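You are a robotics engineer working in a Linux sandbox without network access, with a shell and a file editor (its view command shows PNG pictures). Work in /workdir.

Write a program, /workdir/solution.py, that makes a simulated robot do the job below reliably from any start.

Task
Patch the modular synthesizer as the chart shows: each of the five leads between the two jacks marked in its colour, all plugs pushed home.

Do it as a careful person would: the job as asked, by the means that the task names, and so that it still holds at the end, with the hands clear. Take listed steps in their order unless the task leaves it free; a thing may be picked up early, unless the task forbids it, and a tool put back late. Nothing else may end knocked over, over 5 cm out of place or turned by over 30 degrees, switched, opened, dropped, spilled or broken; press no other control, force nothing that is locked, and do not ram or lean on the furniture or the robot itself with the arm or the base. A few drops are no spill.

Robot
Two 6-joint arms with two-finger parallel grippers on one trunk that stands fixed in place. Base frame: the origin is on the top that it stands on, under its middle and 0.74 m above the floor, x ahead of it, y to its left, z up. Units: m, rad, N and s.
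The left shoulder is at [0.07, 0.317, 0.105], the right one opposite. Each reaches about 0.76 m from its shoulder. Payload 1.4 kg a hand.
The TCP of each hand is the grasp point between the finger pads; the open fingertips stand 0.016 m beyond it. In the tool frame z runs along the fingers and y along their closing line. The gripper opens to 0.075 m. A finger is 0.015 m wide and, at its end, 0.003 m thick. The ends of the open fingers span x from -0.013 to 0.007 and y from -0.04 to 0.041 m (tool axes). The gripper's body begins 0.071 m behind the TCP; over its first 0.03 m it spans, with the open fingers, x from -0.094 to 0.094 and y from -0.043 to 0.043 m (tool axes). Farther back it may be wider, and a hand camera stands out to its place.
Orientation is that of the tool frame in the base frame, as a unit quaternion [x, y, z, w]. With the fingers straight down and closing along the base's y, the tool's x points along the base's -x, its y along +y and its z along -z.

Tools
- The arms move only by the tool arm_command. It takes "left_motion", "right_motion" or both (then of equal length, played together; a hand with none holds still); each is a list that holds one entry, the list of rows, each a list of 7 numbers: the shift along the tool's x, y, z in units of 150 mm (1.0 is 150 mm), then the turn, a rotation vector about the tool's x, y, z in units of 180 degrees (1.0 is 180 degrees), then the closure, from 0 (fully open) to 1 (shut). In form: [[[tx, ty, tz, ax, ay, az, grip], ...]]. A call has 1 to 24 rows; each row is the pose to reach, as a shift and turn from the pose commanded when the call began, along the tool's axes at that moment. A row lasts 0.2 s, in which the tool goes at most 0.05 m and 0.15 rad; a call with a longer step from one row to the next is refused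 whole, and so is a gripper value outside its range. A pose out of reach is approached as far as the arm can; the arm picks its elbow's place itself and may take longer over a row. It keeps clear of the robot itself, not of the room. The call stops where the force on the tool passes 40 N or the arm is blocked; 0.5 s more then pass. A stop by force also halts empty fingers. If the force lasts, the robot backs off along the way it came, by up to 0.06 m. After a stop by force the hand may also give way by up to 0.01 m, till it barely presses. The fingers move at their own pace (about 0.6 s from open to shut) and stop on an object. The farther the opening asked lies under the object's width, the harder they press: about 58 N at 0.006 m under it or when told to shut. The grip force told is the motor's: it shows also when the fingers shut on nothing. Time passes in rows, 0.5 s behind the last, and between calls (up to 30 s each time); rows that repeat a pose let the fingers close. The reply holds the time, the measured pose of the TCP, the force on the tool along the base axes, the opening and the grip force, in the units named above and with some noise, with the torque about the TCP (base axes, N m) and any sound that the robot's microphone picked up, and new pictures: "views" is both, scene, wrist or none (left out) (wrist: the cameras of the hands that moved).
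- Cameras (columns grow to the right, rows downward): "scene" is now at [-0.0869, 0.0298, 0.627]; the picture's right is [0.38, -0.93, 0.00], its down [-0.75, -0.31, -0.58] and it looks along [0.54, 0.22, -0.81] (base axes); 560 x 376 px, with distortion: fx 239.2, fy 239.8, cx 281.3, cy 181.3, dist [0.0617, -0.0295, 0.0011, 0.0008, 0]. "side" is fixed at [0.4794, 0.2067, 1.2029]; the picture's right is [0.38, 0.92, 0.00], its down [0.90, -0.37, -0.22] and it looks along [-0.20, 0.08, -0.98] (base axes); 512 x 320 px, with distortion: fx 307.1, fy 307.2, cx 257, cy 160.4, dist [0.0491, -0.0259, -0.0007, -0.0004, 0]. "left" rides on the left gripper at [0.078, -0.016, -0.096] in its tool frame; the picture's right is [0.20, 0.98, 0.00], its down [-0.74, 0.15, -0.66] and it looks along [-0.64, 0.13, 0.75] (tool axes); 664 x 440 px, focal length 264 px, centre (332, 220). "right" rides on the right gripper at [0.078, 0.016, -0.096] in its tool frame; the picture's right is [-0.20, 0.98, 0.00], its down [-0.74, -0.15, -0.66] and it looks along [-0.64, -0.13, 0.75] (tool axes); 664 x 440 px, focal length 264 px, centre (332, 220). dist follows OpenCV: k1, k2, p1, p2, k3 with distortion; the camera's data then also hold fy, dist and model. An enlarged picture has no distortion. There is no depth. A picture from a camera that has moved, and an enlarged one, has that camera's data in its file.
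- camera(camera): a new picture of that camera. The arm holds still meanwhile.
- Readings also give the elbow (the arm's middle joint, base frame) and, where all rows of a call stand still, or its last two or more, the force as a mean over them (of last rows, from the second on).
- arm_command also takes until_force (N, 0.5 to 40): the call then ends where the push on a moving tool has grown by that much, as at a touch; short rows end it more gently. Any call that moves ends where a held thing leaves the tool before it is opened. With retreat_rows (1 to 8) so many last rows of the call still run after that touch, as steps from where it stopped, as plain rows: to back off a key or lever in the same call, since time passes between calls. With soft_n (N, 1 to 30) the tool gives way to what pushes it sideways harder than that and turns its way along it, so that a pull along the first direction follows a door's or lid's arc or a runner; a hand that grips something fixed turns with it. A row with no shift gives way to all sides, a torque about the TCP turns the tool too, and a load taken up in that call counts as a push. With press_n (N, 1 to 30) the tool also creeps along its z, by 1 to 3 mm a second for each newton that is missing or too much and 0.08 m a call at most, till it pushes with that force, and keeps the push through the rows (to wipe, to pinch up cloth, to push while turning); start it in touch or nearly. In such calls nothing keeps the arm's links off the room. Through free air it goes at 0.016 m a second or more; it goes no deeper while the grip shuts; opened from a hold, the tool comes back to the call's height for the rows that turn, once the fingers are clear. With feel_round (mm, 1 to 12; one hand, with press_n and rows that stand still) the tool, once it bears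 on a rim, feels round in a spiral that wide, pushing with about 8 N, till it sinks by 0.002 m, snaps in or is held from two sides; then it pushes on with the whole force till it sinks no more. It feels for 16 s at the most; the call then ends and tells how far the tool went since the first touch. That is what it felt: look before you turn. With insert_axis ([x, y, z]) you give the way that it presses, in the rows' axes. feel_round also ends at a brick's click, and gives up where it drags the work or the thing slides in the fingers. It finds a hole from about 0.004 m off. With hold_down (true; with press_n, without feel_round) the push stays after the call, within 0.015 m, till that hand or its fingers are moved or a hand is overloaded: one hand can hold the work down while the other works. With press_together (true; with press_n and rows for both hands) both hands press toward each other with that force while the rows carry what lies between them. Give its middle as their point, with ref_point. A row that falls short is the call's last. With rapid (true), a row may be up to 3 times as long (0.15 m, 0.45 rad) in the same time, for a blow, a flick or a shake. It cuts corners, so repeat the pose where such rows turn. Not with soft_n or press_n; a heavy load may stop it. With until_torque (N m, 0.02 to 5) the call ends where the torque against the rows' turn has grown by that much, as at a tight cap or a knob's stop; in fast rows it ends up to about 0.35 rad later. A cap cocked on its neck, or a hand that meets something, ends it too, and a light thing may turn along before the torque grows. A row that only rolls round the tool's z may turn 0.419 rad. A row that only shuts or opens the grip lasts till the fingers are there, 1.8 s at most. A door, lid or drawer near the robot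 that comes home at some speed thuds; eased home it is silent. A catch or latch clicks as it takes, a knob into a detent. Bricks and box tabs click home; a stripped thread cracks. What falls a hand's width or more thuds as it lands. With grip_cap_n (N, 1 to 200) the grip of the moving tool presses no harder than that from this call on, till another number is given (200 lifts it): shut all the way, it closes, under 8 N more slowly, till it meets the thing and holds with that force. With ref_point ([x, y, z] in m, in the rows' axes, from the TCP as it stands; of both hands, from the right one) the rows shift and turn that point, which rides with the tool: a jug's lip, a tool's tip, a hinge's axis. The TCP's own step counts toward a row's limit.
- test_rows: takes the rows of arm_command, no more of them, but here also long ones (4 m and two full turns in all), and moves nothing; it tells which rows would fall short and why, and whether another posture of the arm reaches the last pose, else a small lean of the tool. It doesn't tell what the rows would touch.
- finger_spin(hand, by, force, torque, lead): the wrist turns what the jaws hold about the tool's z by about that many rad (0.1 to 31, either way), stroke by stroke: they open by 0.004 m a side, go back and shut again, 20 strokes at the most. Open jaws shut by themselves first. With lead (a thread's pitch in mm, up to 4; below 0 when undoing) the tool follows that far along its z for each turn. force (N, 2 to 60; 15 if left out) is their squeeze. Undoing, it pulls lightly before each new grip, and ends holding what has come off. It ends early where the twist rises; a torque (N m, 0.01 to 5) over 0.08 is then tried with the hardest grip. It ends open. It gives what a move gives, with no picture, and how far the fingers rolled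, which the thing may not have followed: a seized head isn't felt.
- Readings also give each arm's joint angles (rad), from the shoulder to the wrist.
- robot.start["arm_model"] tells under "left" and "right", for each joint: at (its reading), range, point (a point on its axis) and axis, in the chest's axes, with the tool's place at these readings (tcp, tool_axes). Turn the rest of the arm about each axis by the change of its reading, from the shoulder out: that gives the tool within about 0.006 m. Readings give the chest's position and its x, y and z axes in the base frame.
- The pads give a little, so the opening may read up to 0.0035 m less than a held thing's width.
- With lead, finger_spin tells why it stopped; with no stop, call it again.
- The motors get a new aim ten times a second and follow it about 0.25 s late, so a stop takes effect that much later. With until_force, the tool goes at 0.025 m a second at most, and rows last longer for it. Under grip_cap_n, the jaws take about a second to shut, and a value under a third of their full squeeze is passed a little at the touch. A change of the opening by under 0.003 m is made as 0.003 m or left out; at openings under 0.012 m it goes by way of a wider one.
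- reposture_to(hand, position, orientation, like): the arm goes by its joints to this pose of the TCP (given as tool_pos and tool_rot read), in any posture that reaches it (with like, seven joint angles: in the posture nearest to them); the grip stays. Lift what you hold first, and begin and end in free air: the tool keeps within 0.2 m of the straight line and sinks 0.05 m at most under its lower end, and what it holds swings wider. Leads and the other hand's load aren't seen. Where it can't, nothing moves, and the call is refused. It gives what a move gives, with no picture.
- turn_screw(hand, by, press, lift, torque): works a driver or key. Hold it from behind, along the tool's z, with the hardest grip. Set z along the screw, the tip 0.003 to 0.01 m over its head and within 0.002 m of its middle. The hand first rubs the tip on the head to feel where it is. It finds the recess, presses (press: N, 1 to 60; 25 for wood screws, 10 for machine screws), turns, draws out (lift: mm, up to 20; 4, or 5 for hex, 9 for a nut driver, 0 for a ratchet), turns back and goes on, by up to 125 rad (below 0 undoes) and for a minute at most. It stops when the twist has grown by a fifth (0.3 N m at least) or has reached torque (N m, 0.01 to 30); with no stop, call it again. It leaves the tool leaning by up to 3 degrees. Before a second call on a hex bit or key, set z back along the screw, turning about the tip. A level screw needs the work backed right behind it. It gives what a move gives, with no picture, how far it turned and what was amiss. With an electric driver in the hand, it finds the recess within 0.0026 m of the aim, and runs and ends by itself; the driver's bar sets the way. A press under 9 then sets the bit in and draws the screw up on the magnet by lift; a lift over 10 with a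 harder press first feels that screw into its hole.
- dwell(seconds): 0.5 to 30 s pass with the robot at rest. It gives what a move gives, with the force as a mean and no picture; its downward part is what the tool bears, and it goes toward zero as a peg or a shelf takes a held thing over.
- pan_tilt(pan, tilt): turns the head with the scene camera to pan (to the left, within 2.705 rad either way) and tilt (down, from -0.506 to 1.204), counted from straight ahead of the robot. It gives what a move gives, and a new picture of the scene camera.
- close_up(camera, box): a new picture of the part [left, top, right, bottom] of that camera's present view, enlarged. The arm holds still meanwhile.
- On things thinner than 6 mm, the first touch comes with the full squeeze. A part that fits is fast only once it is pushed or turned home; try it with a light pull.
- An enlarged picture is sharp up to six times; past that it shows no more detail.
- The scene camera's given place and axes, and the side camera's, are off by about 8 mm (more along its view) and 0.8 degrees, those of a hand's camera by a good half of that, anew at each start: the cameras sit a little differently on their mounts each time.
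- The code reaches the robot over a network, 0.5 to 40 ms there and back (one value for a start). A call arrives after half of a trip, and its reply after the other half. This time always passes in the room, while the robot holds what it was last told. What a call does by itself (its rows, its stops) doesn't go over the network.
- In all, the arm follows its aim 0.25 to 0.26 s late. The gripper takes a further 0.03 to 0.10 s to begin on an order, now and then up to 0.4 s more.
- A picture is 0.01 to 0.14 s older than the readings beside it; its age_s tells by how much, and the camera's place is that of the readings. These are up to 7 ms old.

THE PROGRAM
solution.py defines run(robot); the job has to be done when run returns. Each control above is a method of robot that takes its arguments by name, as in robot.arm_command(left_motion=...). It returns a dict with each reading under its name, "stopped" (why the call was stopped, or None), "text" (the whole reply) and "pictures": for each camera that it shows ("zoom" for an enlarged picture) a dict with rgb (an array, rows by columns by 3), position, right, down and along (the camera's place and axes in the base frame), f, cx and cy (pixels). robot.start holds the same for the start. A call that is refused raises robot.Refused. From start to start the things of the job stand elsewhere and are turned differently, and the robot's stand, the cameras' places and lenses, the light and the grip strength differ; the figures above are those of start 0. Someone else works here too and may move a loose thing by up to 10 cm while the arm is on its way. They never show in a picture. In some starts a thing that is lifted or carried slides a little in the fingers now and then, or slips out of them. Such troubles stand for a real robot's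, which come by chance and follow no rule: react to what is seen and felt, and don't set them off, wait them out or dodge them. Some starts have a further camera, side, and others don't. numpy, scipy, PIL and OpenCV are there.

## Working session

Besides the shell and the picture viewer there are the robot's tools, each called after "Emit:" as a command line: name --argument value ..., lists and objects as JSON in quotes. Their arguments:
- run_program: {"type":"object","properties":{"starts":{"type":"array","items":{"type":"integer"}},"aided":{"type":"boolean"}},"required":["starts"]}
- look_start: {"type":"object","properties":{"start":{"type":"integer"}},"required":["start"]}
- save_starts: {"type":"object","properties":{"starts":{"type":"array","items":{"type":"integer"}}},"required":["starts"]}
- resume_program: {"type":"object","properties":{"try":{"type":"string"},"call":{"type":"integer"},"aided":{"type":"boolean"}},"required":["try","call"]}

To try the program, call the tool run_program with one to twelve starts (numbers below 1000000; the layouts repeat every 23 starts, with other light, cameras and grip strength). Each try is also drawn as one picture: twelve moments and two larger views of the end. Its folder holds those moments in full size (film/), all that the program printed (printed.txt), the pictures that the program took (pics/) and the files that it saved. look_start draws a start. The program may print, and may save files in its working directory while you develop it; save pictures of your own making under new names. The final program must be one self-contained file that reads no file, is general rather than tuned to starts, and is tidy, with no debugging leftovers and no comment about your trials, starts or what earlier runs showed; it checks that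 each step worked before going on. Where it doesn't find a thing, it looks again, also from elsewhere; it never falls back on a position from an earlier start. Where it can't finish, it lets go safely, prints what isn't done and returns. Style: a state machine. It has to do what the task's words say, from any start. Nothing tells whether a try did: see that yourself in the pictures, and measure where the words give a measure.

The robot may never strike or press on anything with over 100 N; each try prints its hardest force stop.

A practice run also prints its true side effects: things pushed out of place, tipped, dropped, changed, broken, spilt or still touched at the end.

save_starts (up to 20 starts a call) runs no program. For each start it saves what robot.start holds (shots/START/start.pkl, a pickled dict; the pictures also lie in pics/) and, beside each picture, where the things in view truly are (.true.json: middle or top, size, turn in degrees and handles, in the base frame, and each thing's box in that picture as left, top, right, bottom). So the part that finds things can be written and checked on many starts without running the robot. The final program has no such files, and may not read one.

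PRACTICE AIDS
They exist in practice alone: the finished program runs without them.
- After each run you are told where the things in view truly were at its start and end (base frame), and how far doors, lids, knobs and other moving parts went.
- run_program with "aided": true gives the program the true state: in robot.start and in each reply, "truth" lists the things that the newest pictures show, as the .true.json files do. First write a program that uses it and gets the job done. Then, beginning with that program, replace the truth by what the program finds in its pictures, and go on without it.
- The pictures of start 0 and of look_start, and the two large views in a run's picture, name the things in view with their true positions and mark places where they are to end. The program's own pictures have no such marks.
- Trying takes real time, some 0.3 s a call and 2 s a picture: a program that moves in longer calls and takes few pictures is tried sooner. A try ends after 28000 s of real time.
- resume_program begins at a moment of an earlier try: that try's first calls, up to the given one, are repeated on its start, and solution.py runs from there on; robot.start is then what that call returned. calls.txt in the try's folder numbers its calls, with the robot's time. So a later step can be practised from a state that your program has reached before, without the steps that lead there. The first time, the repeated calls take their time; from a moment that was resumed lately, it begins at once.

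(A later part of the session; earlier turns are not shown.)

```bash
cd /workdir && cat src/g_plan.py
```

```text
# ------------------------------------------------------------------ choosing grips and places

WORK_OPENING, REGRIP_OPENING, HOVER, LOW = 0.033, 0.024, 0.065, 0.022
MOST_PITCH, LAST_SLANT, MOST_TIPPED, FAR_WINDING = np.radians([104, 14, 13, 280])
ENTRY_DEPTH, ENTRY_FORCE, FULL_FORCE, MOST_FORCE, CORD_FORCE = 0.012, 9.0, 30.0, 37.0, 12.0
# Ways from the top of a seated plug in which its cord may be drawn out.
HAUL_WAYS = np.array([heading(way) * np.cos(rise) + UP * np.sin(rise)
                      for way in np.radians(np.arange(0, 360, 15)) for rise in np.radians([12, 25, 40])])


def tightness(gap):
    """The cost of coming near to things."""
    return 40 * np.maximum(0.015 - gap, 0)


def shunning(rots, shunned):
    """The cost of orientations that are like those which did not work."""
    return 0.5 * sum(turn_between(rots, R) < 0.4 for R in shunned)


def backed(pose, distance):
    """The pose drawn back along the fingers."""
    return pose.shifted(-distance * pose.R[:, 2])


class Grip:
    """How the hand of `arm` takes a plug, `at` a distance behind its tip; `gaps` are those to the two open pads.

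    With `to_insert`, the plug is to be swung along the fingers and put in; otherwise it is only to be moved.
    """

    def __init__(self, arm, plug, at, gaps, to_insert):
        self.arm, self.plug, self.at, self.gaps, self.to_insert = arm, plug, at, gaps, to_insert
        self.point, self.radius, self.pose = plug.point(at), RADIUS_AT[at], None
        self.opening = 2 * self.radius + sum(gaps)

    def afloat(self, room):
        """Whether the lead hangs so high there that the fingers need not go down to what is under it."""
        return self.point[2] - room.level_at(self.point) > (0.022 if abs(self.plug.axis[2]) > 0.35 else 0.04)

    def places(self, room, rots):
        """For each orientation, the tool's place with the lead between the pads and, unless it is afloat, the fingertips down."""
        places = self.point - rots @ (PINCH + [0, (self.gaps[0] - self.gaps[1]) / 2, 0])
        if self.afloat(room):
            return places + 0.004 * rots[:, :, 2]
        corners = [(FINGER_END[k] + [0, self.radius + 0.001, 0]) * [1, side, 1] for k in range(3) for side in (-1, 1)]
        sunk = max(room.level_at(self.point), self.point[2] - 0.011) - places[:, 2] - (rots[:, 2] @ np.transpose(corners)).min(axis=1)
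        return places - (sunk / np.maximum(-rots[:, 2, 2], 0.5))[:, None] * rots[:, :, 2]

    def renewed(self, room, plug):
        """The same grip on the plug as it is seen now."""
        grip = Grip(self.arm, plug, self.at, self.gaps, self.to_insert)
        grip.pose = Pose(grip.places(room, self.pose.R[None])[0], self.pose.R)
        return grip

    def is_near(self, other):
        return self.arm is other.arm and turn_between(self.pose.R, other.pose.R) < 0.6 \
            and np.linalg.norm(self.pose.p - other.pose.p) < 0.06

    def litter_cost(self, litter, rots):
        """The cost of other leads' parts that lie under the fingers or between them."""
        x, y = (rots[:, :, k] @ (litter - self.point).T for k in (0, 1))
        low, high = self.radius + np.array(self.gaps) + 0.004
        return np.minimum(0.06 * np.sum((np.abs(x) < 0.012) & (y > -low) & (y < high), axis=1), 4.0)

    def fouling_cost(self, course, rots):
        """The cost of having a finger come down on the `course` of the cord that it is to take, which pushes that away."""
        x, y, z = (rots[:, :, k] @ (course - self.point).T for k in range(3))
        up, aside = 0.012 - z, np.abs(y) - self.opening / 2
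        return 1.5 * np.any((up > 0) & (x < 0.013) & (x > -0.014 - 0.7 * up) & (aside > -0.005) & (aside < 0.006 + 0.4 * up), axis=1)


def pad_gaps(at):
    """The ways to open the fingers round a part of a lead, each with its cost: wide, narrow, or close on one side."""
    wide = WORK_OPENING / 2 - RADIUS_AT[at]
    return [((wide, wide), 0.0), ((0.005, 0.005), 0.4), ((0.0015, 0.009), 0.7), ((0.009, 0.0015), 0.7)]


def hover_pose(arm, pose):
    """From where a grip's pose is approached: back along the fingers, tipped as far as the reach demands."""
    return arm.kin.eased(backed(pose, HOVER)) or backed(pose, LOW)


def grip_room(room, arm, pose, opening):
    """The least gap on the way down to a grip's pose."""
    if arm.kin.slack(pose) < 0.04 or arm.kin.slack(backed(pose, LOW)) < 0.02:
        return -1.0
    gap = room.clearance(arm, pose, opening, touching=True)
    if gap < 0:
        return gap
    return min(gap, *(room.clearance(arm, *stage, touching=True) for stage in
                      ((pose, 0.004), (backed(pose, LOW), opening), (hover_pose(arm, pose), opening))))


GRIP_ROTS = np.array([exp_rot(heading(facing) * roll) @ hand_rot(facing, lean)
                      for facing in np.radians(np.arange(0, 360, 8)) for lean in np.radians(np.arange(-40, 31, 8))
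                      for roll in np.radians(np.arange(-32, 33, 8))])


def best_grip(room, grip, forwards=0.0, present=None, shunned=(), litter=(), limit=np.inf, course=()):
    """The cost and tool pose of the best way to make a grip, if there is one that costs less than `limit`.

    `forwards` is the cost of having the tip of a plug to insert on the camera's side. The hand's orientation
    stays near the `present` one and away from those `shunned`; the fingers keep off the `litter` and the cord's `course`.
    """
    arm, axis = grip.arm, grip.plug.axis
    rots = exp_rot(UP * bearing(axis)) @ GRIP_ROTS
    x, y, z = (axis @ rots).T
    skew, pitch, roll = np.abs(np.arcsin(np.clip(y, -1, 1))), np.arctan2(x, z), np.abs(np.arcsin(rots[:, 2, 1]))
    end_on = np.abs(rots @ unit(backed(Pose(PINCH, np.eye(3)), -2 * LOW).p - arm.mount.p) @ axis)
    costs = 1.0 * skew + 2.5 * skew ** 2 + (0.4 if grip.afloat(room) else 1.0) * (1.2 * roll + 2 * roll ** 2) \
        + 0.3 * np.abs(np.arcsin(rots[:, 2, 0])) + 12 * np.maximum(end_on - 0.87, 0) + np.where(skew > 0.55, np.inf, 0)
    if grip.to_insert:
        costs += 0.6 * np.maximum(np.abs(pitch) - 1.25, 0) + 0.2 * (pitch < -0.2) + forwards * (pitch > 0.4) \
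            + np.where(np.abs(pitch) > MOST_PITCH, np.inf, 0)
    if present is not None:
        costs += 0.3 * turn_between(rots, present)
    costs += shunning(rots, shunned)
    rots, costs = rots[costs < limit], costs[costs < limit]
    if len(litter):
        costs += grip.litter_cost(litter, rots)
    if len(course):
        costs += grip.fouling_cost(course, rots)
    places, (spheres, radii) = grip.places(room, rots), hand_spheres(arm, Pose(0 * UP, np.eye(3)), grip.opening)
    points = places[:, None] + np.swapaxes(rots @ spheres.T, 1, 2)
    gaps = (np.minimum(room.distance(points), room.case_distance(points) + BRUSH * (radii < 0.006)) - radii)
    gaps = gaps[:, 8 * bool(room.level_at(grip.point)):].min(axis=1)
    bounds, best = costs + np.where(gaps > 0, tightness(gaps), np.inf), (limit, None)
    for k in np.argsort(bounds):
        if bounds[k] >= best[0]:
            break
        pose = Pose(places[k], rots[k])
        gap = grip_room(room, arm, pose, grip.opening)
        if gap > 0:
            best = cheapest([best, (costs[k] + tightness(gap) + 2 * max(0.12 - arm.kin.slack(backed(pose, LOW)), 0), pose)])
    return best


def cord_grip(arm, point, way, gaps):
    """A grip on a cord that runs along `way` through a point."""
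    return Grip(arm, Plug(None, point + (CORD_AT - BARREL_MIDDLE) * way, way), CORD_AT, gaps, False)


def haul_path(room, grip, top, goal):
    """Poses that carry a gripped cord high over the `top` of its plug to a goal; None if there is no room.

    The hand does not turn, which would wind the cord round a finger.
    """
    arm, reach = grip.arm, np.linalg.norm(goal - top)

    def pose(point, height):
        R = hand_rot(np.clip(arm.kin.facing(grip.pose), *(arm.kin.outward(point) + np.radians([72, 288]))))
        return arm.kin.eased(Pose(point * [1, 1, 0] + height * UP - R @ PINCH, R))

    corners = [grip.pose, backed(grip.pose, 0.01), pose(grip.point, max(grip.point[2] + 0.01, 0.13))]
    for point in np.linspace(grip.point, goal, 4)[1:-1]:
        corners.append(pose(point, top[2] + np.clip(reach ** 2 - np.sum((point - top)[:2] ** 2), 0.03 ** 2, 0.09 ** 2) ** 0.5))
    corners.append(pose(goal, goal[2]))
    path = all(corners) and arm.kin.sweep(corners)
    return path if path and min(room.clearance(arm, stage, 0.004, touching=True) for stage in path) > 0 else None


def haul_reach(k):
    """How far from its plug the k-th point of a traced cord can be carried without pulling at it."""
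    return 0.85 * k * CORD_STEP - 0.018


def laying_goals(place, cord, k):
    """Where to carry the k-th point of a cord to lay its loop over towards a place, as a list of (cost, goal)."""
    way, reach = place - cord[0], haul_reach(min(k, 0.87 * CORD_LENGTH / CORD_STEP - k))
    return [(9 * (CORD_LENGTH - reach), cord[0] + unit(way) * min(reach, np.linalg.norm(way)))]


def dragging_goals(room, place, cord, k):
    """Where to carry the k-th point of a cord to drag its loose plug to a place on the table, as a list of (cost, goal)."""
    goals, tip = cord[0] + haul_reach(k) * HAUL_WAYS, cord[-1] + PLUG_LENGTH * unit(cord[-1] - cord[-4])
    offsets, rest = (tip - goals) * [1, 1, 0], (len(cord) - 1 - k) * CORD_STEP + PLUG_LENGTH
    spans = np.minimum(np.linalg.norm(offsets, axis=1), np.sqrt(np.maximum(rest ** 2 - goals[:, 2] ** 2, 0)))
    tips = goals * [1, 1, 0] + unit(offsets) * spans[:, None]
    costs = 15 * np.linalg.norm(tips - place, axis=1) + 25 * np.maximum(0.03 - room.case_distance(tips), 0) \
        + 30 * np.maximum(0.07 - np.linalg.norm((tips - tip)[:, :2], axis=1), 0) \
        + 10 * rest + 8 * np.linalg.norm((goals - place)[:, :2], axis=1)
    return [(costs[n], goals[n]) for n in np.argsort(costs)[:6]]


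def best_haul(room, arm, cords, aims, shunned):
    """The best grip on a traced cord, off the `shunned` points, and the path on which to carry it.

    For each jack whose cord may be taken, `aims` holds the function that gives the goals for a point of that cord.
    A point that another trace reaches sooner is not taken, since it may have less slack than it seems to.
    """
    points, options = np.concatenate([np.linspace(cord[:-1], cord[1:], 6).reshape(-1, 3) for cord in cords.values()]), []
    for jack, (gaps, narrow) in product(aims, pad_gaps(CORD_AT)[:2]):
        for k in range(9, min(len(cords[jack]) - 2, int(0.8 * CORD_LENGTH / CORD_STEP)), 2):
            sooner = np.concatenate([cord[:k - 5] for cord in cords.values()])
            if np.linalg.norm(sooner - cords[jack][k], axis=1).min() > 0.018:
                extra = narrow + 0.8 * sum(np.linalg.norm(cords[jack][k] - point) < 0.025 for point in shunned)
                options.append(([(cost + extra, goal) for cost, goal in aims[jack](cords[jack], k)], cords[jack], k, gaps))
    best = (np.inf, None, None)
    for goals, cord, k, gaps in sorted(options, key=lambda option: option[0][0][0]):
        if goals[0][0] >= best[0]:
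            break
        grip = cord_grip(arm, cord[k], unit(cord[k + 2] - cord[k - 2]), gaps)
        own = np.linalg.norm(points[:, None] - cord[k - 5:k + 6], axis=2).min(axis=1) < 0.006
        litter = points[~own & (points[:, 2] > cord[k, 2] - 0.015)]
        effort, grip.pose = best_grip(room, grip, litter=litter, limit=best[0] - goals[0][0], course=cord)
        for cost, goal in goals:
            path = grip.pose and cost + effort < best[0] and haul_path(room, grip, cord[0], goal)
            if path:
                best = cheapest([best, (cost + effort + abs(unit(path[-1].into(cord[0]))[1]), grip, path)])
    return best[1:]


def best_drop(room, arm, held, cord, clutter, outwards):
    """The tool pose that lays a held plug on the table, at a free place that the left hand reaches with ease.

    With `outwards`, the plug points away from that arm, whose hand can then take it with the cord on the camera's side.
    """
    left, now = room.arms[0], held.moved(arm.pose)
    places, rots = [], []
    for x in np.arange(-0.06, 0.13, 0.02):
        for y in np.outer([-1, 1], CASE_Y + np.arange(0.06, 0.19, 0.02)).ravel():
            place = room.panel.out([x, y, -PANEL_Z])
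            cost = 1.5 * np.linalg.norm(place - now.middle) + 2 * (abs(y) - CASE_Y) \
                + 8 * max(abs(left.kin.radius(place) - 0.31) - 0.05, 0)
            cost += 20 * cord.fixed * max(np.linalg.norm(place - cord.end) - 0.7 * CORD_LENGTH, 0)
            if len(clutter):
                cost += 20 * max(0.055 - np.linalg.norm(clutter - place, axis=1).min(), 0)
            places.append((cost, place))
    for facing in bearing(arm.pose.R[:, 0]) + np.radians(np.arange(0, 360, 15)):
        for lean in np.radians(np.arange(-40, 31, 10)):
            R = hand_rot(facing, lean)
            rots.append((0.35 * turn_between(R, arm.pose.R) + 1.5 * abs((R @ held.axis)[2]), R))
    costs = np.add.outer([cost for cost, _ in places], [cost for cost, _ in rots])
    pointing = np.array([bearing(R @ held.axis) for _, R in rots])
    for row, (_, place) in zip(costs, places):
        row += 0.6 * cord.fixed * np.abs(wrap(pointing - bearing(place - cord.end))) \
            + 3 * outwards * np.maximum(np.abs(wrap(pointing - left.kin.outward(place))) - 1.5, 0)
    best = (np.inf, None)
    for i, j in zip(*np.unravel_index(np.argsort(costs, axis=None)[:6000], costs.shape)):
        if costs[i, j] >= best[0]:
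            break
        R = rots[j][1]
        drop = Pose(places[i][1] - R @ held.middle, R)
        lowest = min(drop.out([held.tip, held.point(PLUG_LENGTH)])[:, 2].min() - 0.003, -BARREL_RADIUS,
                     drop.out(FINGER_END)[:, 2].min() - 0.001)
        drop = drop.shifted(-UP * lowest)
        gap = grip_room(room, arm, drop, WORK_OPENING) - BRUSH
        if gap > 0.003:
            ends = drop.out([held.tip, held.point(PLUG_LENGTH + 0.02)])
            cost = costs[i, j] + 30 * max(0.012 - gap, 0) + 30 * max(0.025 - room.case_distance(ends).min(), 0) \
                + 20 * cord.moved(drop).strain(held)
            best = cheapest([best, (cost, drop)])
    return best[1]


def lookout(room, arm, spot, earlier):
    """A pose with a clear view of the table round a spot, from elsewhere than the `earlier` eyes."""
    around = spot * [1, 1, 0] + grid(*[np.linspace(-0.08, 0.08, 7)] * 2).reshape(-1, 3)
    around = around[room.case_distance(around) > 0.005]
    sight, options = arm.mount.R @ unit([0, -0.2, 1]), []
    for facing, lean, distance in product(np.radians(np.arange(0, 360, 15)), np.radians(np.arange(-36, 37, 12)), (0.26, 0.33)):
        R = hand_rot(facing, lean)
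        eye = spot - distance * R @ sight
        pose = Pose(eye - R @ arm.mount.p, R)
        cost = 2 * (1 + (R @ sight)[2]) + distance + 0.5 * np.linalg.norm(pose.p - arm.aim.p) \
            + 0.1 * abs(arm.kin.facing(pose) - arm.kin.facing(arm.aim)) + 5 * max(0.12 - pose.p[2], 0) \
            + sum(8 * max(0.12 - np.linalg.norm(eye - other), 0) for other in earlier)
        options.append((cost + 3 * (1 - room.in_sight(eye, around, 0).sum() / max(len(around), 1)), pose))
    for _, pose in sorted(options, key=lambda option: option[0]):
        if arm.kin.slack(pose) > 0.1 and room.clearance(arm, pose, arm.jaws) > 0.025 \
                and room.cord_distance(hand_spheres(arm, pose, arm.jaws)[0]).min() > 0.01:
            return pose
    return None


class Pivot:
    """A swing of a lightly held plug about its tip, which bears on a side of the case, till it is nearly upright.

    The hand pushes along `push`. Slants of the plug and leans of the fingers are counted towards it.
    """

    def __init__(self, held, wanted, spot, push, first_lean, sign=None):
        self.pinch, self.push = pinch_on(held), push
        self.length = np.linalg.norm(held.tip - self.pinch)
        self.spot = spot + UP * np.clip(0.082 - self.length, 0.031, 0.042)
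        self.sign = sign or np.sign(pitch_in_hand(held) - wanted)
        self.leans = first_lean, LAST_SLANT - self.sign * wanted
        self.slant = self.sign * pitch_in_hand(held) + first_lean

    def pose(self, share, beyond=0.0):
        """The tool pose after a share of the swing, pushed on by `beyond`."""
        slant = np.interp(share, [0, 0.8], [max(self.slant, LAST_SLANT), LAST_SLANT])
        R = hand_rot(bearing(self.sign * self.push), self.sign * np.interp(share, [0.4, 1], self.leans))
        pinch = self.spot + self.length * (UP * np.cos(slant) - self.push * np.sin(slant))
        return Pose(pinch + beyond * self.push - R @ self.pinch, R)


def best_pivot(room, arm, held, cord, wanted, clutter, shunned):
    """The best way to swing a held plug to the pitch `wanted`, off the `shunned` spots; None if there is no room for it."""
    faces = [([x, side * (CASE_Y + 0.003)], [0, -side], 2 * abs(x - 0.04)) for side in (-1, 1) for x in np.arange(-0.04, 0.11, 0.02)]
    faces += [([CASE_X[0] - 0.003, y], [1, 0], 0.8 - 0.5 * cord.fixed) for y in np.outer([-1, 1], [0.10, 0.12, 0.135]).ravel()]
    options = []
    for (place, inwards, cost), skew, lean in product(faces, np.radians(np.arange(-36, 37, 9)), np.radians(np.arange(-30, 21, 10))):
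        pivot = Pivot(held, wanted, room.panel.out([*place, -PANEL_Z]), exp_rot(UP * skew) @ room.panel.R @ [*inwards, 0], lean)
        start = pivot.pose(0, -0.022)
        trailing = cord.moved(start)
        if LAST_SLANT < pivot.slant < 1.5 and trailing.strain(held) < 0.025:
            cost += 1.2 * max(pivot.slant - 0.95, 0) + 0.5 * abs(lean - pivot.leans[1]) + 0.5 * abs(skew) + skew ** 2 \
                + 2 * np.linalg.norm(start.p - arm.pose.p) + 25 * trailing.strain(held) + 0.15 * max(abs(trailing.winding) - np.pi, 0)
            cost += 0.5 * sum(np.linalg.norm((spot - pivot.spot)[:2]) < 0.03 for spot in shunned) \
                + 1.2 * room.overhang(arm, pivot.pose(1))
            cost += 0.6 * np.any(np.linalg.norm((clutter - pivot.spot + 0.02 * pivot.push)[:, :2], axis=1) < 0.03)
            options.append((cost, pivot))
    best = (np.inf, None)
    for cost, pivot in sorted(options, key=lambda option: option[0]):
        if cost >= best[0]:
            break
        slack = min(arm.kin.slack(pivot.pose(*at)) for at in ((0, -0.022), (0, 0.015), (1, 0.02), (1, -0.03)))
        if slack > 0.03:
            gap = min(room.clearance(arm, pivot.pose(*at), 0.014) + extra
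                      for *at, extra in ((0, -0.022, 0), (0, 0, 0), (0.4, 0, 0.004), (1, 0, 0.008)))
            if gap > 0:
                best = cheapest([best, (cost + 60 * max(0.014 - gap, 0) + 3 * max(0.1 - slack, 0), pivot)])
    return best[1]


def upright_pose(panel, held, R, jack, height):
    """The tool pose nearest to `R` that holds the plug square to the panel, its tip at a height over a jack."""
    R = least_rot(R @ held.axis, -panel.R[:, 2]) @ R
    return Pose(panel.out(jack_place(jack) + UP * height) - R @ held.tip, R)


def entry_pose(arm, panel, held, R, jack, height):
    """The upright pose, tipped about the plug's tip as little as the reach demands, and by what angle."""
    pose = upright_pose(panel, held, R, jack, height)
    tip, hinge = pose.out(held.tip), np.cross(heading(arm.kin.outward(pose.out(arm.kin.wrist))), UP)
    for angle in np.radians(sorted(np.arange(-7, 36), key=abs)):
        R = exp_rot(hinge * angle) @ pose.R
        if arm.kin.slack(Pose(tip - R @ held.tip, R)) > 0.02:
            return Pose(tip - R @ held.tip, R), abs(angle)
    return pose, np.inf


def pressing_pose(arm, panel, held, R, jack, depth, force):
    """The command that pushes the held plug straight down a jack, in which it is `depth` deep."""
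    return arm.kin.loaded(upright_pose(panel, held, R, jack, -depth), held.middle, -force * panel.R[:, 2])


def press_holds(room, arm, panel, colour, facings, jack):
    """Ways to hold a plug that stands in a jack for pressing it home, as (cost, plug in the hand, orientation).

    `panel` is where the arm reckons the panel to be.
    """
    holds = []
    for facing, pitch in product(facings, np.radians(np.arange(-24, 25, 4))):
        hold = plug_in_hand(colour, pitch, PINCH + [0.001, 0, 0], PINCH_AT + 0.002)
        pose = upright_pose(panel, hold, hand_rot(facing, -pitch), jack, -SHAFT_LENGTH)
        gap = room.as_seen(panel).clearance(arm, pose, REGRIP_OPENING, ignore=jack, reach=-0.1)
        if gap > 0:
            slack = min(arm.kin.slack(pressing_pose(arm, panel, hold, pose.R, jack, SHAFT_LENGTH, FULL_FORCE)),
                        arm.kin.slack(pose.shifted((SHAFT_LENGTH - ENTRY_DEPTH) * UP)) + 0.05)
            cost = 0.8 * abs(pitch) + 60 * max(0.01 - gap, 0) + 6 * max(0.15 - slack, 0) + 20 * max(0.02 - slack, 0)
            holds.append((cost, hold, pose.R))
    return holds


def best_stance(room, arm, panel, held, cord, jack):
    """The cost and orientation of the hand's best stance for putting the held plug into a jack of the panel.

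    A loop that could fall against the arm's foot is wound round the far finger, from where it falls backwards.
    """
    options, winding = [], FAR_WINDING * room.loop_side(cord, jack)
    for facing in arm.kin.outward(room.jack_point(jack)) + np.radians(np.arange(75, 286, 7)):
        R = hand_rot(facing, -pitch_in_hand(held))
        (above, tipped), (entered, bent) = (entry_pose(arm, panel, held, R, jack, h) for h in (0.004, -ENTRY_DEPTH))
        gap = min(room.as_seen(panel).clearance(arm, pose, REGRIP_OPENING) for pose in (above, entered))
        if gap > 0 and max(tipped, bent) < MOST_TIPPED:
            slack = arm.kin.slack(arm.kin.loaded(entered, held.middle, -ENTRY_FORCE * UP))
            cost = 60 * max(0.012 - gap, 0) + 4 * max(0.12 - slack, 0) + 3 * tipped + 8 * bent
            trailing = cord.moved(above)
            options.append((cost + 0.15 * abs(trailing.winding - winding) + 25 * trailing.strain(held), facing, R))
    best = (np.inf, None)
    for cost, facing, R in sorted(options, key=lambda option: option[0])[:10]:
        holds = press_holds(room, arm, panel, held.colour, [facing], jack) if cost < best[0] else []
        if holds:
            best = cheapest([best, (cost + cheapest(holds)[0], R)])
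    return best
```

```bash
cd /workdir && cat src/f_room.py src/ff_cord.py; cat dbg.py; cat lg.sh s2.sh
```

```text
# ------------------------------------------------------------------ keeping clear of things

# The hand as spheres in the tool frame: a finger (x, z, radius) and the body (x, y, z, radius).
FINGER = np.array([(0.004, 0.013, 0.003), (-0.010, 0.013, 0.003), (0.003, -0.003, 0.005), (-0.016, -0.003, 0.005),
                   (0.001, -0.028, 0.009), (-0.030, -0.028, 0.009), (0.000, -0.056, 0.013), (-0.048, -0.054, 0.013),
                   (-0.082, -0.072, 0.012)])
BODY = np.array([(x, y, -0.094, 0.023) for x in (-0.012, -0.070) for y in (-0.022, 0.022)]
                + [(-0.044, 0, -0.125, 0.042), (-0.044, 0, -0.166, 0.038)])
TABLE = (np.array([-0.08, -0.38]), np.array([0.53, 0.95]))
BENCH = (np.array([0.508, -0.2, -1.0]), np.array([2.0, 2.0, 0.135]))
KNOB_ROW, CORD_ZONE, CORD_LENGTH, BRUSH = 0.078, 0.13, 0.36, 0.005


def hand_spheres(arm, pose, opening):
    """Centres and radii of the spheres that cover a hand; the eight at the fingertips come first."""
    fingers = [(x, side * (opening / 2 + r), z, r) for x, z, r in FINGER for side in (-1, 1)]
    camera = [(*arm.mount.p, 0.017), (*(arm.mount.p + BODY[-2, :3]) / 2, 0.012)]
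    spheres = np.r_[fingers, BODY, camera]
    return pose.out(spheres[:, :3]), spheres[:, 3]


class Cord:
    """The cord from a hand at `pose` to the lead's other end, which is `fixed` if that plug is seated.

    `winding` is the angle by which it is wound round the fingers.
    """

    def __init__(self, kin, pose, end, fixed, winding):
        self.kin, self.pose, self.end, self.fixed, self.winding = kin, pose, end, fixed, winding

    def moved(self, pose):
        turn = self.kin.facing(pose) - self.kin.facing(self.pose)
        orbit = wrap(bearing(self.end - pose.p) - bearing(self.end - self.pose.p))
        return Cord(self.kin, pose, self.end, self.fixed, self.winding + turn - orbit)

    def strain(self, held):
        """By how much the cord is drawn out beyond a safe length."""
        plug = held.moved(self.pose)
        way = self.end - plug.point(PLUG_LENGTH)
        bends = np.arccos(np.clip([-plug.axis @ unit(way), -unit(way)[2]], -1, 1))
        wound = max(abs(self.winding) - 1.0 - 2.1 * abs(held.axis[0]), 0)
        needed = np.linalg.norm(way) + 0.018 * np.sum(bends - np.sin(bends)) + 0.03 * wound
        return self.fixed * max(needed - 0.8 * CORD_LENGTH, 0)


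class Room:
    """Where the synthesizer, the chart and the seated plugs are, and how far the arms keep from them."""

    def __init__(self, arms):
        self.arms = arms
        self.panel = self.chart = None
        self.seated = {}

    def as_seen(self, panel):
        """The room, with the synthesizer and the chart moved to where a hand sees the panel."""
        room = copy(self)
        room.panel, room.chart = panel, panel * self.panel.inverse() * self.chart
        return room

    def shift(self, delta):
        self.panel, self.chart = self.panel.shifted(delta), self.chart.shifted(delta)

    def jack_point(self, jack, height=0.0):
        return self.panel.out(jack_place(jack) + UP * height)

    def free_jacks(self):
        return [jack for jack in JACKS if jack not in self.seated]

    def level_at(self, point):
        """The height of what lies under a point."""
        x, y, _ = self.panel.into(point)
        return PANEL_Z if CASE_X[0] < x < CASE_X[1] and abs(y) < CASE_Y and point[2] > PANEL_Z - 0.008 else 0.0

    def chart_distance(self, points):
        return box_distance(self.chart.into(points), [-0.3, -0.216, -0.2], [0.17, 0.216, 0.006])

    def case_distance(self, points):
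        return box_distance(self.panel.into(points), [CASE_X[0], -CASE_Y, -1.0], [CASE_X[1], CASE_Y, 0.002])

    def intrusion(self, plug):
        """How far, and which way, a plug that lies beside the case seems to be inside it."""
        if self.level_at(plug.middle):
            return np.zeros(3)
        ends = np.array([plug.point(SHAFT_LENGTH), plug.point(0.062)])
        normal = unit([(self.case_distance(plug.middle + step) - self.case_distance(plug.middle - step)) * (step[2] == 0)
                       for step in 0.001 * np.eye(3)])
        return -normal * max(BARREL_RADIUS - self.case_distance(ends).min(), 0)

    def cord_distance(self, points):
        """The distance to the space over the panel that the cords of seated plugs may fill."""
        if not self.seated:
            return np.ones(len(points))
        places = np.array([jack_place(jack) for jack in self.seated])
        low, high = places.min(axis=0) - 0.06, places.max(axis=0) + [0.06, 0.06, CORD_ZONE]
        return box_distance(self.panel.into(points), low, high)

    def loop_side(self, cord, jack):
        """If a cord's loop to this jack stands in front of the middle row: 1 if it comes from the right, else -1. Otherwise 0."""
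        end, place = self.panel.into(cord.end), jack_place(jack)
        return np.sign(place[1] - end[1]) if cord.fixed and end[0] + place[0] < -ROW_PITCH / 2 else 0

    def overhang(self, arm, pose):
        """How nearly the hand's camera is straight over seated plugs, where their cords rise."""
        offsets = [(self.jack_point(jack) - pose.out(arm.mount.p))[:2] for jack in self.seated]
        return sum(max(1 - np.linalg.norm(offset) / 0.07, 0) for offset in offsets)

    def may_hook(self, arm, pose):
        """Whether the hand's body or camera is so near that the loop of a patched cord could lie over it."""
        points, radii = hand_spheres(arm, pose, 0.0)
        spans = Counter()
        for jack, colour in self.seated.items():
            spans[colour] += np.linalg.norm(points - self.jack_point(jack, 0.045), axis=1)[-8:] - radii[-8:]
        return any(span.min() < CORD_LENGTH + 0.04 for colour, span in spans.items()
                   if list(self.seated.values()).count(colour) == 2)

    def distance(self, points, ignore=None):
        """The distance to the nearest thing that stands on the table or beside it."""
        distances = [box_distance(points, *BENCH), rod_distance(points, 0 * UP, UP) - 0.04]
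        if self.panel is not None:
            local = self.panel.into(points)
            knobs = box_distance(local, [KNOB_ROW - 0.011, -0.135, 0], [KNOB_ROW + 0.011, 0.135, 0.015])
            distances += [knobs, self.chart_distance(points)]
            distances += [rod_distance(local, jack_place(jack), jack_place(jack) + 0.04 * UP) - BARREL_RADIUS
                          for jack in self.seated if jack != ignore]
        return np.min(distances, axis=0)

    def in_sight(self, eye, places, height):
        """Which places lie on the table (height 0) or the panel, with neither chart nor case in front of them."""
        def crosses(frame, low, high):
            a, b = frame.into(eye), frame.into(places)
            share = a[2] / np.where(b[..., 2] == a[2], 1e-9, a[2] - b[..., 2])
            at = (a + share[..., None] * (b - a))[..., :2]
            return (share > 0) & (share < 1.15) & np.all((at > low) & (at < high), axis=-1)

        on_case = crosses(self.panel, [CASE_X[0], -CASE_Y], [CASE_X[1], CASE_Y])
        if height:
            return on_case
        on_table = np.all((places[..., :2] > TABLE[0]) & (places[..., :2] < TABLE[1]), axis=-1)
        return on_table & ~on_case & ~crosses(self.chart, [-0.13, -0.2], [0.16, 0.2])

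    def loose_plugs(self, view, colour, centre, half, known=None):
        """The plugs of a colour that lie about within `half` of `centre`, or near a `known` one; the clearest first."""
        def apart(plug, point):
            return np.linalg.norm(np.cross(point - plug.middle, unit(plug.middle - view.pose.p)))

        plugs = [plug for height in (0.0, PANEL_Z) for plug in
                 lying_plugs(view, colour, centre, half, height, lambda p: self.in_sight(view.pose.p, p, height))]
        if known is not None:
            plugs.append(tracked_plug(view, known, self.level_at(known.middle)))
        standing = [self.jack_point(jack, 0.0175) for jack in self.seated if self.seated[jack] == colour]
        loose = []
        for plug in sorted(plugs, key=lambda p: -p.score):
            if plug.score > 0.45 and self.case_distance(plug.middle) > -0.02 \
                    and all(apart(plug, point) > 0.022 + 0.015 * plug.axis[2] ** 2 for point in standing) \
                    and all(apart(plug, other.middle) > 0.012 for other in loose):
                loose.append(plug)
        return loose

    def clutter(self, view, colour):
        """Places on the table where a picture shows leads of other colours."""
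        places = grid(*(np.arange(low, high, 0.004) for low, high in zip(*TABLE)))
        pixels = view.project(places)
        others = sum(member for other, member in colour_maps(view).items() if other != colour)
        return places[(view.sample(others, pixels) > 0.5) & view.inside(pixels) & self.in_sight(view.pose.p, places, 0)]

    def clearance(self, arm, pose, opening, held=None, touching=False, ignore=None, reach=0.0):
        """The least gap between the arm at this pose and anything else; negative if its slack is less than `reach`.

        `held` is a plug in the tool frame. With `touching`, the fingertips may rest on the table or the panel,
        and brush a side of the case.
        """
        if arm.kin.slack(pose) < reach:
            return -1.0
        _, elbow, fore, wrist = arm.kin.links(arm.kin.joints(pose))
        motor = wrist + 0.072 * unit(np.cross(wrist - fore, np.cross(UP, wrist - arm.kin.base)))
        points, radii = hand_spheres(arm, pose, opening)
        points, radii = np.r_[points, np.linspace(fore, elbow, 5), [motor]], np.r_[radii, np.full(6, 0.037)]
        if held is not None:
            points = np.r_[points, pose.out([held.tip, held.middle, held.point(PLUG_LENGTH)])]
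            radii = np.r_[radii, 0.003, BARREL_RADIUS, 0.003]
        ground = points[:, 2].copy() if self.panel is None else np.minimum(points[:, 2], self.case_distance(points))
        if touching:
            ground[:8] = 1.0 if self.level_at(pose.p) else self.case_distance(points[:8]) + BRUSH
        gaps = [ground, self.distance(points, ignore)]
        for other in self.arms:
            if other is not arm:
                joints = [*other.kin.links(other.kin.joints(other.pose)), other.pose.p]
                gaps += [rod_distance(points, a, b) - 0.08 for a, b in zip(joints, joints[1:])]
        return float((np.min(gaps, axis=0) - radii).min())

    def route(self, arm, goal, held=None, cord=None):
        """Poses that lead from the arm's aim to the goal with the most room, and the least gap on the way."""
        kin, start = arm.kin, arm.kin.eased(arm.aim, 0.0) or arm.pose

        def raised(pose, height, reach):
            offset = (pose.p - kin.base) * [1, 1, 0]
            p = kin.base + unit(offset) * np.clip(np.linalg.norm(offset), 0.2 * (reach < 1), reach)
            return kin.eased(Pose(p + UP * max(height, pose.p[2]), pose.R), 0.07)

        options = [[]]
        for height in (0.11, 0.16, 0.21, 0.27):
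            first, last = raised(start, height, 1.0), raised(goal, height, 1.0)
            options += [[first], [first, last], [first, raised(start, height, 0.27), raised(goal, height, 0.27), last]]
        best = (np.inf, None, -1.0)
        for vias in options:
            if all(via is not None for via in vias):
                path = kin.sweep([start, *vias, goal])
                cost, least, trailing = 0.0, np.inf, cord
                for before, pose in zip([start] + path, path):
                    points, radii = hand_spheres(arm, pose, arm.jaws)
                    swept = np.linalg.norm(points - hand_spheres(arm, before, arm.jaws)[0], axis=1)
                    gap = max(self.clearance(arm, pose, arm.jaws, held), -0.05)
                    among_cords = np.clip(1 - (self.cord_distance(points) - radii) / 0.02, 0, 2)
                    trailing = trailing and trailing.moved(pose)
                    taut = trailing.strain(held) if trailing else 0.0
                    tight = 600 * max(0.025 - gap, 0) + 8000 * max(0.008 - gap, 0)
                    cost += swept.max() * (1 + tight + 400 * taut) + 6 * (swept * among_cords).max()
                    least = min(least, gap)
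                    if cost > best[0]:
                        break
                else:
                    best = (cost, path, least)
        return best[1:]


# ------------------------------------------------------------------ tracing cords

# A cord is traced in steps of this length, each of which may bend aside in these ways.
CORD_STEP = 0.006
BENDS = np.array([size * heading(turn)[:2] for size, count in ((0, 1), (0.22, 6), (0.48, 10), (0.8, 12))
                  for turn in np.linspace(0, 2 * np.pi, count, endpoint=False)])
# The outline (x, y, z) of the nearly shut fingers in the tool frame.
SHUT_FINGERS = [(x, side * y, z) for x, y, z in ((0.0, 0.01, 0.016), (0.012, 0.04, -0.07), (-0.03, 0.045, -0.09)) for side in (-1, 1)]


def cord_maps(view):
    """The colour maps for cords. In strong light the yellow one is as pale as wood, but less reddish."""
    a, b = chroma(view)
    yellowness = -b - 2.5 * np.abs(a)
    return {**colour_maps(view), "yellow": np.clip((yellowness - np.median(yellowness) - 0.15) / 0.12, 0, 1)}


class CordView:
    """A hand's picture as evidence of where cords run; `panel` is where that picture shows the panel."""

    def __init__(self, room, arm, view, panel):
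        self.room, self.view = room, view
        self.members = {colour: cv2.GaussianBlur(member, (0, 0), 1.0) for colour, member in cord_maps(view).items()}
        self.bare = 1 - np.minimum(cv2.dilate(sum(self.members.values()), np.ones((3, 3))), 1)
        cv2.fillConvexPoly(self.bare, cv2.convexHull(view.project((view.pose * arm.mount.inverse()).out(SHUT_FINGERS)).astype(np.int32)), 0)
        view.pose = room.panel * panel.inverse() * view.pose

    def support(self, colour, points, ways):
        """How much the picture speaks for a cord through these points, or against it."""
        view, member = self.view, self.members[colour]
        across = np.cross(ways, unit(points - view.pose.p))
        middle, *flanks = (view.project(points + k * 0.005 * unit(across)) for k in (0, -1, 1))
        ridge = view.sample(member, middle) - 0.45 * sum(view.sample(member, flank) for flank in flanks)
        hidden = (points[..., 2] < PANEL_Z) & self.room.in_sight(view.pose.p, points, PANEL_Z)
        return (ridge * np.linalg.norm(across, axis=-1) - 0.25 * view.sample(self.bare, middle)) * view.inside(middle) * ~hidden


def traced_cord(room, views, jack, length, taken):
    """Points along the cord of a seated plug, as far as the views bear them out; found by a beam search.

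    What the views show at the `taken` points belongs to something else.
    """
    starts = room.jack_point(jack, PLUG_LENGTH - SHAFT_LENGTH) + grid(*[[-0.002, 0, 0.002]] * 2).reshape(-1, 1, 3)
    paths, gains = starts + np.outer([-CORD_STEP, 0], UP), np.zeros((len(starts), 1))
    for _ in range(int(length / CORD_STEP)):
        way = unit(paths[:, -1] - paths[:, -2])
        side = unit(np.cross(way, [0.6, 0.7, 0.4]))
        ways = unit(way[:, None] + BENDS @ np.stack([side, np.cross(way, side)], 1))
        points = paths[:, -1:] + CORD_STEP * ways
        support = np.mean([view.support(room.seated[jack], points, ways) for view in views], axis=0)
        again = (np.linalg.norm(points[:, :, None] - paths[:, None, :-3], axis=3).min(axis=2, initial=1.0) < 0.005) \
            | (np.linalg.norm(points[:, :, None] - taken, axis=3).min(axis=2, initial=1.0) < 0.01)
        sunk = np.minimum(room.case_distance(points), points[..., 2]) < -0.003
        gain = gains[:, -1:] + support * ~again - 0.12 - 0.4 * np.sum(BENDS ** 2, axis=1) - sunk
        order = np.argsort(-gain, axis=None)
        cells = np.round(np.concatenate([points / 0.003, ways / 0.4], 2).reshape(-1, 6)[order])
        i, j = np.unravel_index(order[np.sort(np.unique(cells, axis=0, return_index=True)[1])[:300]], gain.shape)
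        paths, gains = np.concatenate([paths[i], points[i, j, None]], 1), np.c_[gains[i], gain[i, j]]
    return paths[0, 1:2 + gains[0].argmax()]


def traced_cords(room, views, jacks):
    """The cords of the plugs in these jacks; a loop is traced from both ends, each keeping off the other's root."""
    cords, nothing = {}, np.zeros((0, 3))
    for jack in jacks:
        other = next((other for other in jacks if other != jack and room.seated[other] == room.seated[jack]), None)
        if other is None:
            cords[jack] = traced_cord(room, views, jack, CORD_LENGTH, nothing)
        else:
            root = traced_cord(room, views, other, 0.06, nothing)
            cords[jack] = traced_cord(room, views, jack, 0.2, np.r_[np.linspace(room.jack_point(other), root[0], 8), root])
    return cords


np.set_printoptions(precision=4,suppress=True,linewidth=220)
_LOG=open('log.txt','w')
def log(*a):
    print(*a,file=_LOG); _LOG.flush()
def things(r,name): return [t for t in r.get('truth',[]) if t['name']==name]
def extra(a): return [l.replace('hand out of reach, approached as far as the arm can','OOR')[:130] for l in a.reply['text'].split('\n') if not l.startswith(('left_','right_','chest','head ','time','stops so far')) and 'joints allow' not in l]
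def say(a,tag=''):
    log('   ',a.side[0],tag,'t%.1f'%a.reply['time'],'p',a.pose.p.round(3),'z',a.pose.R[:,2].round(2),'f%d'%np.degrees(bearing(a.pose.R[:,0])),'err',np.round((a.pose.p-a.aim.p)*1e3,1),'F',np.array(a.reply[a.side+'_contact_force']),'o',a.opening,a.reply[a.side+'_grip_force'],*extra(a))
def true_panel(c,yaw):
    R=exp_rot(UP*np.radians(yaw+90)); return Pose(np.array([c[0],c[1],PANEL_Z])+R@[-0.028,0,0],R)
def ps(p): return None if p is None else '%s %s ax%s dir%d pitch%d s%.2f'%(p.colour,p.middle.round(4),p.axis.round(2),np.degrees(bearing(p.axis)),np.degrees(pitch_in_hand(p)),p.score)
_N=[0]; _LIMIT=[2000]
class Spy:
    def __init__(s,r): s.r=r; s.start=r.start; s.Refused=r.Refused; s.time=0
    def __getattr__(s,n):
        def f(**k):
            if _N[0]>_LIMIT[0]: raise SystemError('call budget')
            rep=getattr(s.r,n)(**k); _N[0]+=1; s.time=rep.get('time',s.time)
            for c,p in (rep.get('pictures') or {}).items():
                log('      pic call',_N[0],n,k.get('camera',''),*[(t['name'][0],t['centre'],t['tilt']) for t in rep.get('truth',[]) if 'plug' in t['name'] and t['name'].startswith(str(_JOB[0].colour if _JOB else ''))])
            return rep
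        return f
_JOB=[]
def _wrap(owner,name,show):
    f=owner[name] if isinstance(owner,dict) else getattr(owner,name)
    def g(*a,**k):
        r=f(*a,**k); show(r,*a,**k); return r
    g.__name__=name
    if isinstance(owner,dict): owner[name]=g
    else: setattr(owner,name,g)
_wrap(Arm,'follow',lambda r,a,*x,**k: say(a,'T' if k.get('turn')==0.145 else ''))
_wrap(Room,'loose_plugs',lambda r,*a,**k: log('      loose',[ps(p) for p in r]))
_wrap(Room,'route',lambda r,*a,**k: log('      route',r[0] and len(r[0]),'gap %.3f'%r[1],'top %.2f'%max(p.p[2] for p in r[0] or [a[2]])))
_wrap(globals(),'held_plug',lambda r,*a,**k: log('      held',ps(r),'tip',r.tip))
_wrap(globals(),'fit_panel',lambda r,*a,**k: log('      panel',r[0].p,np.degrees(log_rot(r[0].R)).round(1),len(r[1]),*([{k:round(float(v),2) for k,v in r[1].items()}] if len(a[2])==15 and a[3]==0.01 and _JOB[0].room.seated else [])))
_wrap(globals(),'best_drop',lambda r,*a,**k: log('      drop',r and ps(a[2].moved(r))))
_wrap(globals(),'best_pivot',lambda r,*a,**k: log('      pivot',r and (r.spot.round(3),'push',int(np.degrees(bearing(r.push))),'slant',int(np.degrees(r.slant)),np.degrees(r.leans).round(),'L%.3f'%r.length,'strain %.3f w%d'%(a[3].moved(r.pose(0,-0.022)).strain(a[2]),np.degrees(a[3].moved(r.pose(0,-0.022)).winding)))))
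_wrap(globals(),'best_stance',lambda r,*a,**k: log('      stance',a[5],'r%.3f'%a[1].kin.radius(a[2].out(jack_place(a[5]))),'pitch%d'%np.degrees(pitch_in_hand(a[3])),'%.2f'%r[0],r[1] is not None and int(np.degrees(bearing(r[1][:,0])))))
_wrap(globals(),'standing_plug',lambda r,*a,**k: log('      standing',a[3],'rise %.4f s%.2f'%(r.rise,r.score)))
_wrap(Job,'tip_over_jack',lambda r,j: log('      tip',(r*1e3).round(1),'tilt',np.degrees((j.left.pose.R@j.held.axis)@j.panel.R)[:2].round(1),'k%.1f'%(j.farther[2]*1e3)))
_wrap(Arm,'settle',lambda r,a: log('      settle'))
_wrap(globals(),'lookout',lambda r,*a: log('      lookout',a[2].round(2),r and r.p.round(2)))
_wrap(Arm,'reaches',lambda r,*a: r or log('      unreachable'))
_wrap(Job,'choose_grip',lambda r,j,*a,**k: log('      grip',r and (j.grip.arm.side,j.grip.to_insert,j.grip.at,np.round(np.array(j.grip.gaps)*1e3).tolist(),ps(j.grip.plug),j.grip.pose.R[:,2].round(2),int(np.degrees(bearing(j.grip.pose.R[:,0]))))))
import pickle,io,base64,zlib,types
class _P(pickle.Pickler):
    def persistent_id(s,o):
        if isinstance(o,Spy): return 'robot'
        if isinstance(o,type) and globals().get(o.__name__) is o and o.__name__ in _OWN: return o.__name__
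        if isinstance(o,np.ndarray) and o.size>50000: return 'big'
_OWN=('Job','Arm','Head','Room','Pose','View','Plug','Kinematics','Cord','Grip')
def snapshot(job,name):
    b=io.BytesIO(); _P(b).dump((job,name,_N[0])); open('state_%d_%s.pkl'%(_N[0],name),'wb').write(b.getvalue())
def restore(robot,blob):
    spy=Spy(robot); spy.time=robot.start.get('time',0)
    class U(pickle.Unpickler):
        def persistent_load(s,i): return spy if i=='robot' else None if i=='big' else globals()[i]
    job,name,_N[0]=U(io.BytesIO(zlib.decompress(base64.b64decode(blob)))).load(); _JOB[:]=[job]
    for a in job.room.arms: a.__dict__.setdefault('calibrated',False)
    for k in ('shunned_rots','shunned_spots','tried_points'): job.__dict__.setdefault(k,[])
    job.__dict__.setdefault('hauls',Counter())
    return job,getattr(job,name)
def drive(job,state,until=None,hook=None,calls=1500):
    _JOB[:]=[job]; _LIMIT[0]=_N[0]+calls
    while state:
        snapshot(job,state.__name__)
        log('==',state.__name__,job.colour,'call',_N[0],'t%.0f'%job.robot.time)
        name=state.__name__; t0=__import__('time').process_time()
        try: state=state()
        except (Hitch,job.robot.Refused) as e:
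            t='SNAG' if isinstance(e,Snag) else str(e).replace('stopped in ','').replace('(left hand)','')
            log('HITCH',t); state=job.after(e)
        t0=__import__('time').process_time()-t0
        if t0>4: log('      cpu %.0f'%t0)
        if hook: hook(job,name)
        if until and until(job,name): break
    print('seated',len(job.room.seated),'home',len(job.home),'hitches',sum(job.hitches.values()))
def peek(job,name):
    if name=='lift_clear':
        job.head.look(job.room.panel.out([0.03,0,0.04]),0.24)
def jac(kin,q):
    p=kin.tool(q); J=np.zeros((6,6))
    for i in range(6):
        d=kin.tool(q+1e-5*np.eye(6)[i]); J[:,i]=np.r_[d.p-p.p,log_rot(d.R@p.R.T)]/1e-5
    return J
def jlog(a):
    q=np.array(a.reply[a.side+'_joint angles'])[[0,1,3,4,5,6]]; qm=a.kin.joints(a.pose); qc=a.kin.joints(a.aim)
    tau=jac(a.kin,qm).T@np.r_[a.force,a.reply[a.side+'_moment']]
    log('      J dq',((qc-qm)*1e3).round(1),'tau',tau.round(2),'M',a.reply[a.side+'_moment'],'qerr',((q-qm)*1e3).round(0))
_wrap(Job,'meet_case',lambda r,j,p,w: log('      wall %.1f slant %d'%((r.spot-p.spot)@p.push*1e3,np.degrees(r.slant))))
_wrap(Job,'room_near',lambda r,j,a,p: r is j.room or log('      drift',((j.room.panel.into(p)-r.panel.into(p))*1e3).round(0)))
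_wrap(globals(),'fingers_offset',lambda r,*a: log('      fingers',r is not None and (r*1e3).round(1)))
def _cords(r,j,d):
    pickle.dump({k:v for k,v in r.items()},open('cords_%d.pkl'%_N[0],'wb'))
    log('      cords',*['%s%s n%d r%.3f'%(j.room.seated[k][0],k,len(c),min(j.left.kin.radius(p)+(p[2]>FOOT_HEIGHT) for p in c)) for k,c in r.items()])
_wrap(Job,'trace_cords',_cords)
_wrap(globals(),'best_haul',lambda r,*a: log('      haul',r[0] and (r[0].point.round(3),r[0].plug.axis.round(2),np.round(np.array(r[0].gaps)*1e3),r[0].pose.R[:,2].round(2),int(np.degrees(bearing(r[0].pose.R[:,0]))),len(r[1]),r[1][-1].p.round(3),int(np.degrees(bearing(r[1][-1].R[:,0]))))))
#!/bin/bash
# lg.sh [run] : compact log
d=${1:-$(ls -dt runs/* | head -1)}; [ -d "$d" ] || d=runs/$d
sed -E 's/  +/ /g; s/\[ /[/g; s/ \]/]/g; s/([ \[-])0\./\1./g; s/ F \[[^]]*\]//; s/array\(//g; s/ ax\[[^]]*\]//g' $d/log.txt | tr -d "'" | cut -c1-${W:-150}
#!/bin/bash
./st.sh $1 | sed 's/search://g; s/appr clos/ac/g; s/alig ente regr pres lift/OK/g; s/ carr / /g; s/reco lift/rl/g' | tr '\n' ' ' | sed 's/ \+/ /g'; echo
```

```bash
cd /workdir && ls runs | tail -30 && ./lg.sh 059_start126 | grep -n "call 1[0-4][0-9] \|SNAG" | head -40; cat t80.py t83.py t70.py t87.py
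```

```text
056_start135
056_start94
056_start95
056_start96
057_start102
057_start109
057_start115
057_start116
057_start124
057_start130
057_start135
057_start137
057_start94
057_start95
058_start109
058_start115
058_start116
058_start124
058_start130
058_start137
058_start94
058_start95
059_start109
059_start115
059_start116
059_start124
059_start126
059_start130
059_start137
059_start94
175: pic call 107 close_up left
184: pic call 114 close_up left
187: pic call 116 close_up left
190: pic call 118 close_up left
195: pic call 122 close_up left
197:== turn_plug yellow call 122 t131
200:== carry yellow call 122 t131
209: pic call 130 camera left
210: pic call 131 close_up scene
215: pic call 135 camera left
219: pic call 138 camera left
223:HITCH SNAG
224:== recover yellow call 141 t152
229:HITCH SNAG
230:== recover yellow call 145 t156
233:== lift_clear yellow call 147 t158
235: pic call 149 close_up scene
236:== choose_lead yellow call 149 t160
237:== inspect yellow call 149 t160
from dev import *
import re
from pic import table
ims=[]
for run in sys.argv[1:]:
    L=open('runs/%s/log.txt'%run).read().split('\n== ')
    i=[i for i,b in enumerate(L) if b.startswith('carry') and 'way' in b][-1]
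    calls=[int(c) for c in re.findall(r'pic call (\d+) camera',L[i])]+[int(re.findall(r'pic call (\d+) camera',L[i+1])[0])]
    calls=[int(re.findall(r'pic call (\d+)',L[i-2])[-1])]+calls
    T=table(run)
    for c in calls:
        im=cv2.resize(cv2.imread([f for k,f in T if k==c][0]),(664,440)); cv2.putText(im,'%s %d'%(run[9:],c),(3,40),0,1.4,(0,0,255),3); ims.append(im)
cv2.imwrite('v/a.png',mont(ims,len(calls),0.46))
from dev import *
import re
front={102,109,94,95,96,115,116,124,126,130,135,137}
rows=[]
for d in sys.argv[1:]:
    run=d[5:]; s=int(run.split('start')[1]); L=open(d+'/log.txt').read().split('\n== ')
    idx=[i for i,b in enumerate(L) if b.startswith('withdraw yellow')]
    def last(name,i): return [b for b in L[:i] if b.startswith(name)][-1]
    job=snap(run,last('take_aim',idx[1]).split()[3],'take_aim'); j0=snap(run,last('carry',idx[1]).split()[3],'carry'); jw=snap(run,L[idx[1]].split()[3],'withdraw')
    kin=job.left.kin; room=job.room; out=kin.outward(room.jack_point((1,2)))
    fs=sorted(glob.glob(d+'/cords_*.pkl'),key=lambda f:int(f.split('_')[-1][:-4])); txt=''
    for f in fs:
        c=pickle.load(open(f,'rb'))
        if (1,2) in c and (2,1) in c:
            P=np.r_[c[(1,2)],c[(2,1)]]; mid=(room.jack_point((1,2))+room.jack_point((2,1)))/2
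            far=P[np.argmax(np.linalg.norm((P-mid)[:,:2],axis=1))]
            txt='rmin %.3f far %.3f at %d z%.2f (foot at %d %.3f) n%d'%(min(kin.radius(p) for p in P),np.linalg.norm((far-mid)[:2]),np.degrees(bearing(far-mid))%360,far[2],np.degrees(bearing(kin.base-mid))%360,kin.radius(mid),len(P)); break
    rows.append((np.degrees(kin.facing(job.left.aim)),'%s %s r%.3f out%d w0 %d stance %d (bearing %d, at end %d) w%d %s'%(run,'F' if s in front else 'b',kin.radius(room.jack_point((1,2))),np.degrees(out),np.degrees(j0.cord.winding),np.degrees(kin.facing(job.left.aim)-out),np.degrees(kin.facing(job.left.aim)),np.degrees(kin.facing(jw.left.aim)),np.degrees(job.cord.winding),txt)))
for r in sorted(rows): print(r[1])
import sys,cv2,glob,re
from mont import mont
from pic import table
ims=[]
for d in sys.argv[4:]:
    run=d.split('/')[-1]
    L=open(d+'/log.txt').read().split('\n== ')
    col=sys.argv[3]
    idx=[i for i,b in enumerate(L) if b.startswith('withdraw '+col)]
    if len(idx)<2: continue
    b=L[idx[1]+1]; call=int(re.findall(r'pic call (\d+)',b)[-1])
    st=[l for bb in L[:idx[1]] for l in bb.split('\n') if 'stance' in l][-2]
    print(run,call,st)
    c,f=next((c,f) for c,f in table(run) if c>=call and f.endswith('zoom.png')); i=cv2.imread(f)
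    cv2.putText(i,d[-7:]+' c%d'%c,(3,30),0,1.1,(0,255,255),2); ims.append(i)
cv2.imwrite('v/a.png',mont(ims,int(sys.argv[1]),float(sys.argv[2])))
from dev import *
exec(open('exp/car3.py').read().split('def carry')[0])
for d in sorted(glob.glob('runs/058_*')+glob.glob('runs/054_start12[267]')):
    run=d[5:]; L=open(d+'/log.txt').read().split('\n== ')
    for b in [b for b in L if b.startswith('carry yellow')]:
        job=snap(run,b.split()[3],'carry')
        if job.cord.fixed: break
    arm,room=job.left,job.room; kin=arm.kin
    cs=low_way(job)+[kin.eased(upright_pose(room.panel,job.held,job.stance,job.jack,0.03),0.03)]
    path=kin.sweep(cs); cord=job.cord
    for p in path: cord=cord.moved(p)
    print(run,len(path),'gap %.3f'%min(room.clearance(arm,p,0.014,job.held) for p in path),'slack %.3f'%min(kin.slack(p) for p in path),'w %d'%np.degrees(cord.winding),'f',[int(np.degrees(kin.facing(c)-kin.outward(c.p))) for c in cs],'tilt',[int(np.degrees(np.arccos(-c.R[2,2]))) for c in cs],'top %.2f'%max(p.p[2] for p in room.route(arm,cs[0],job.held,job.cord)[0]))
```

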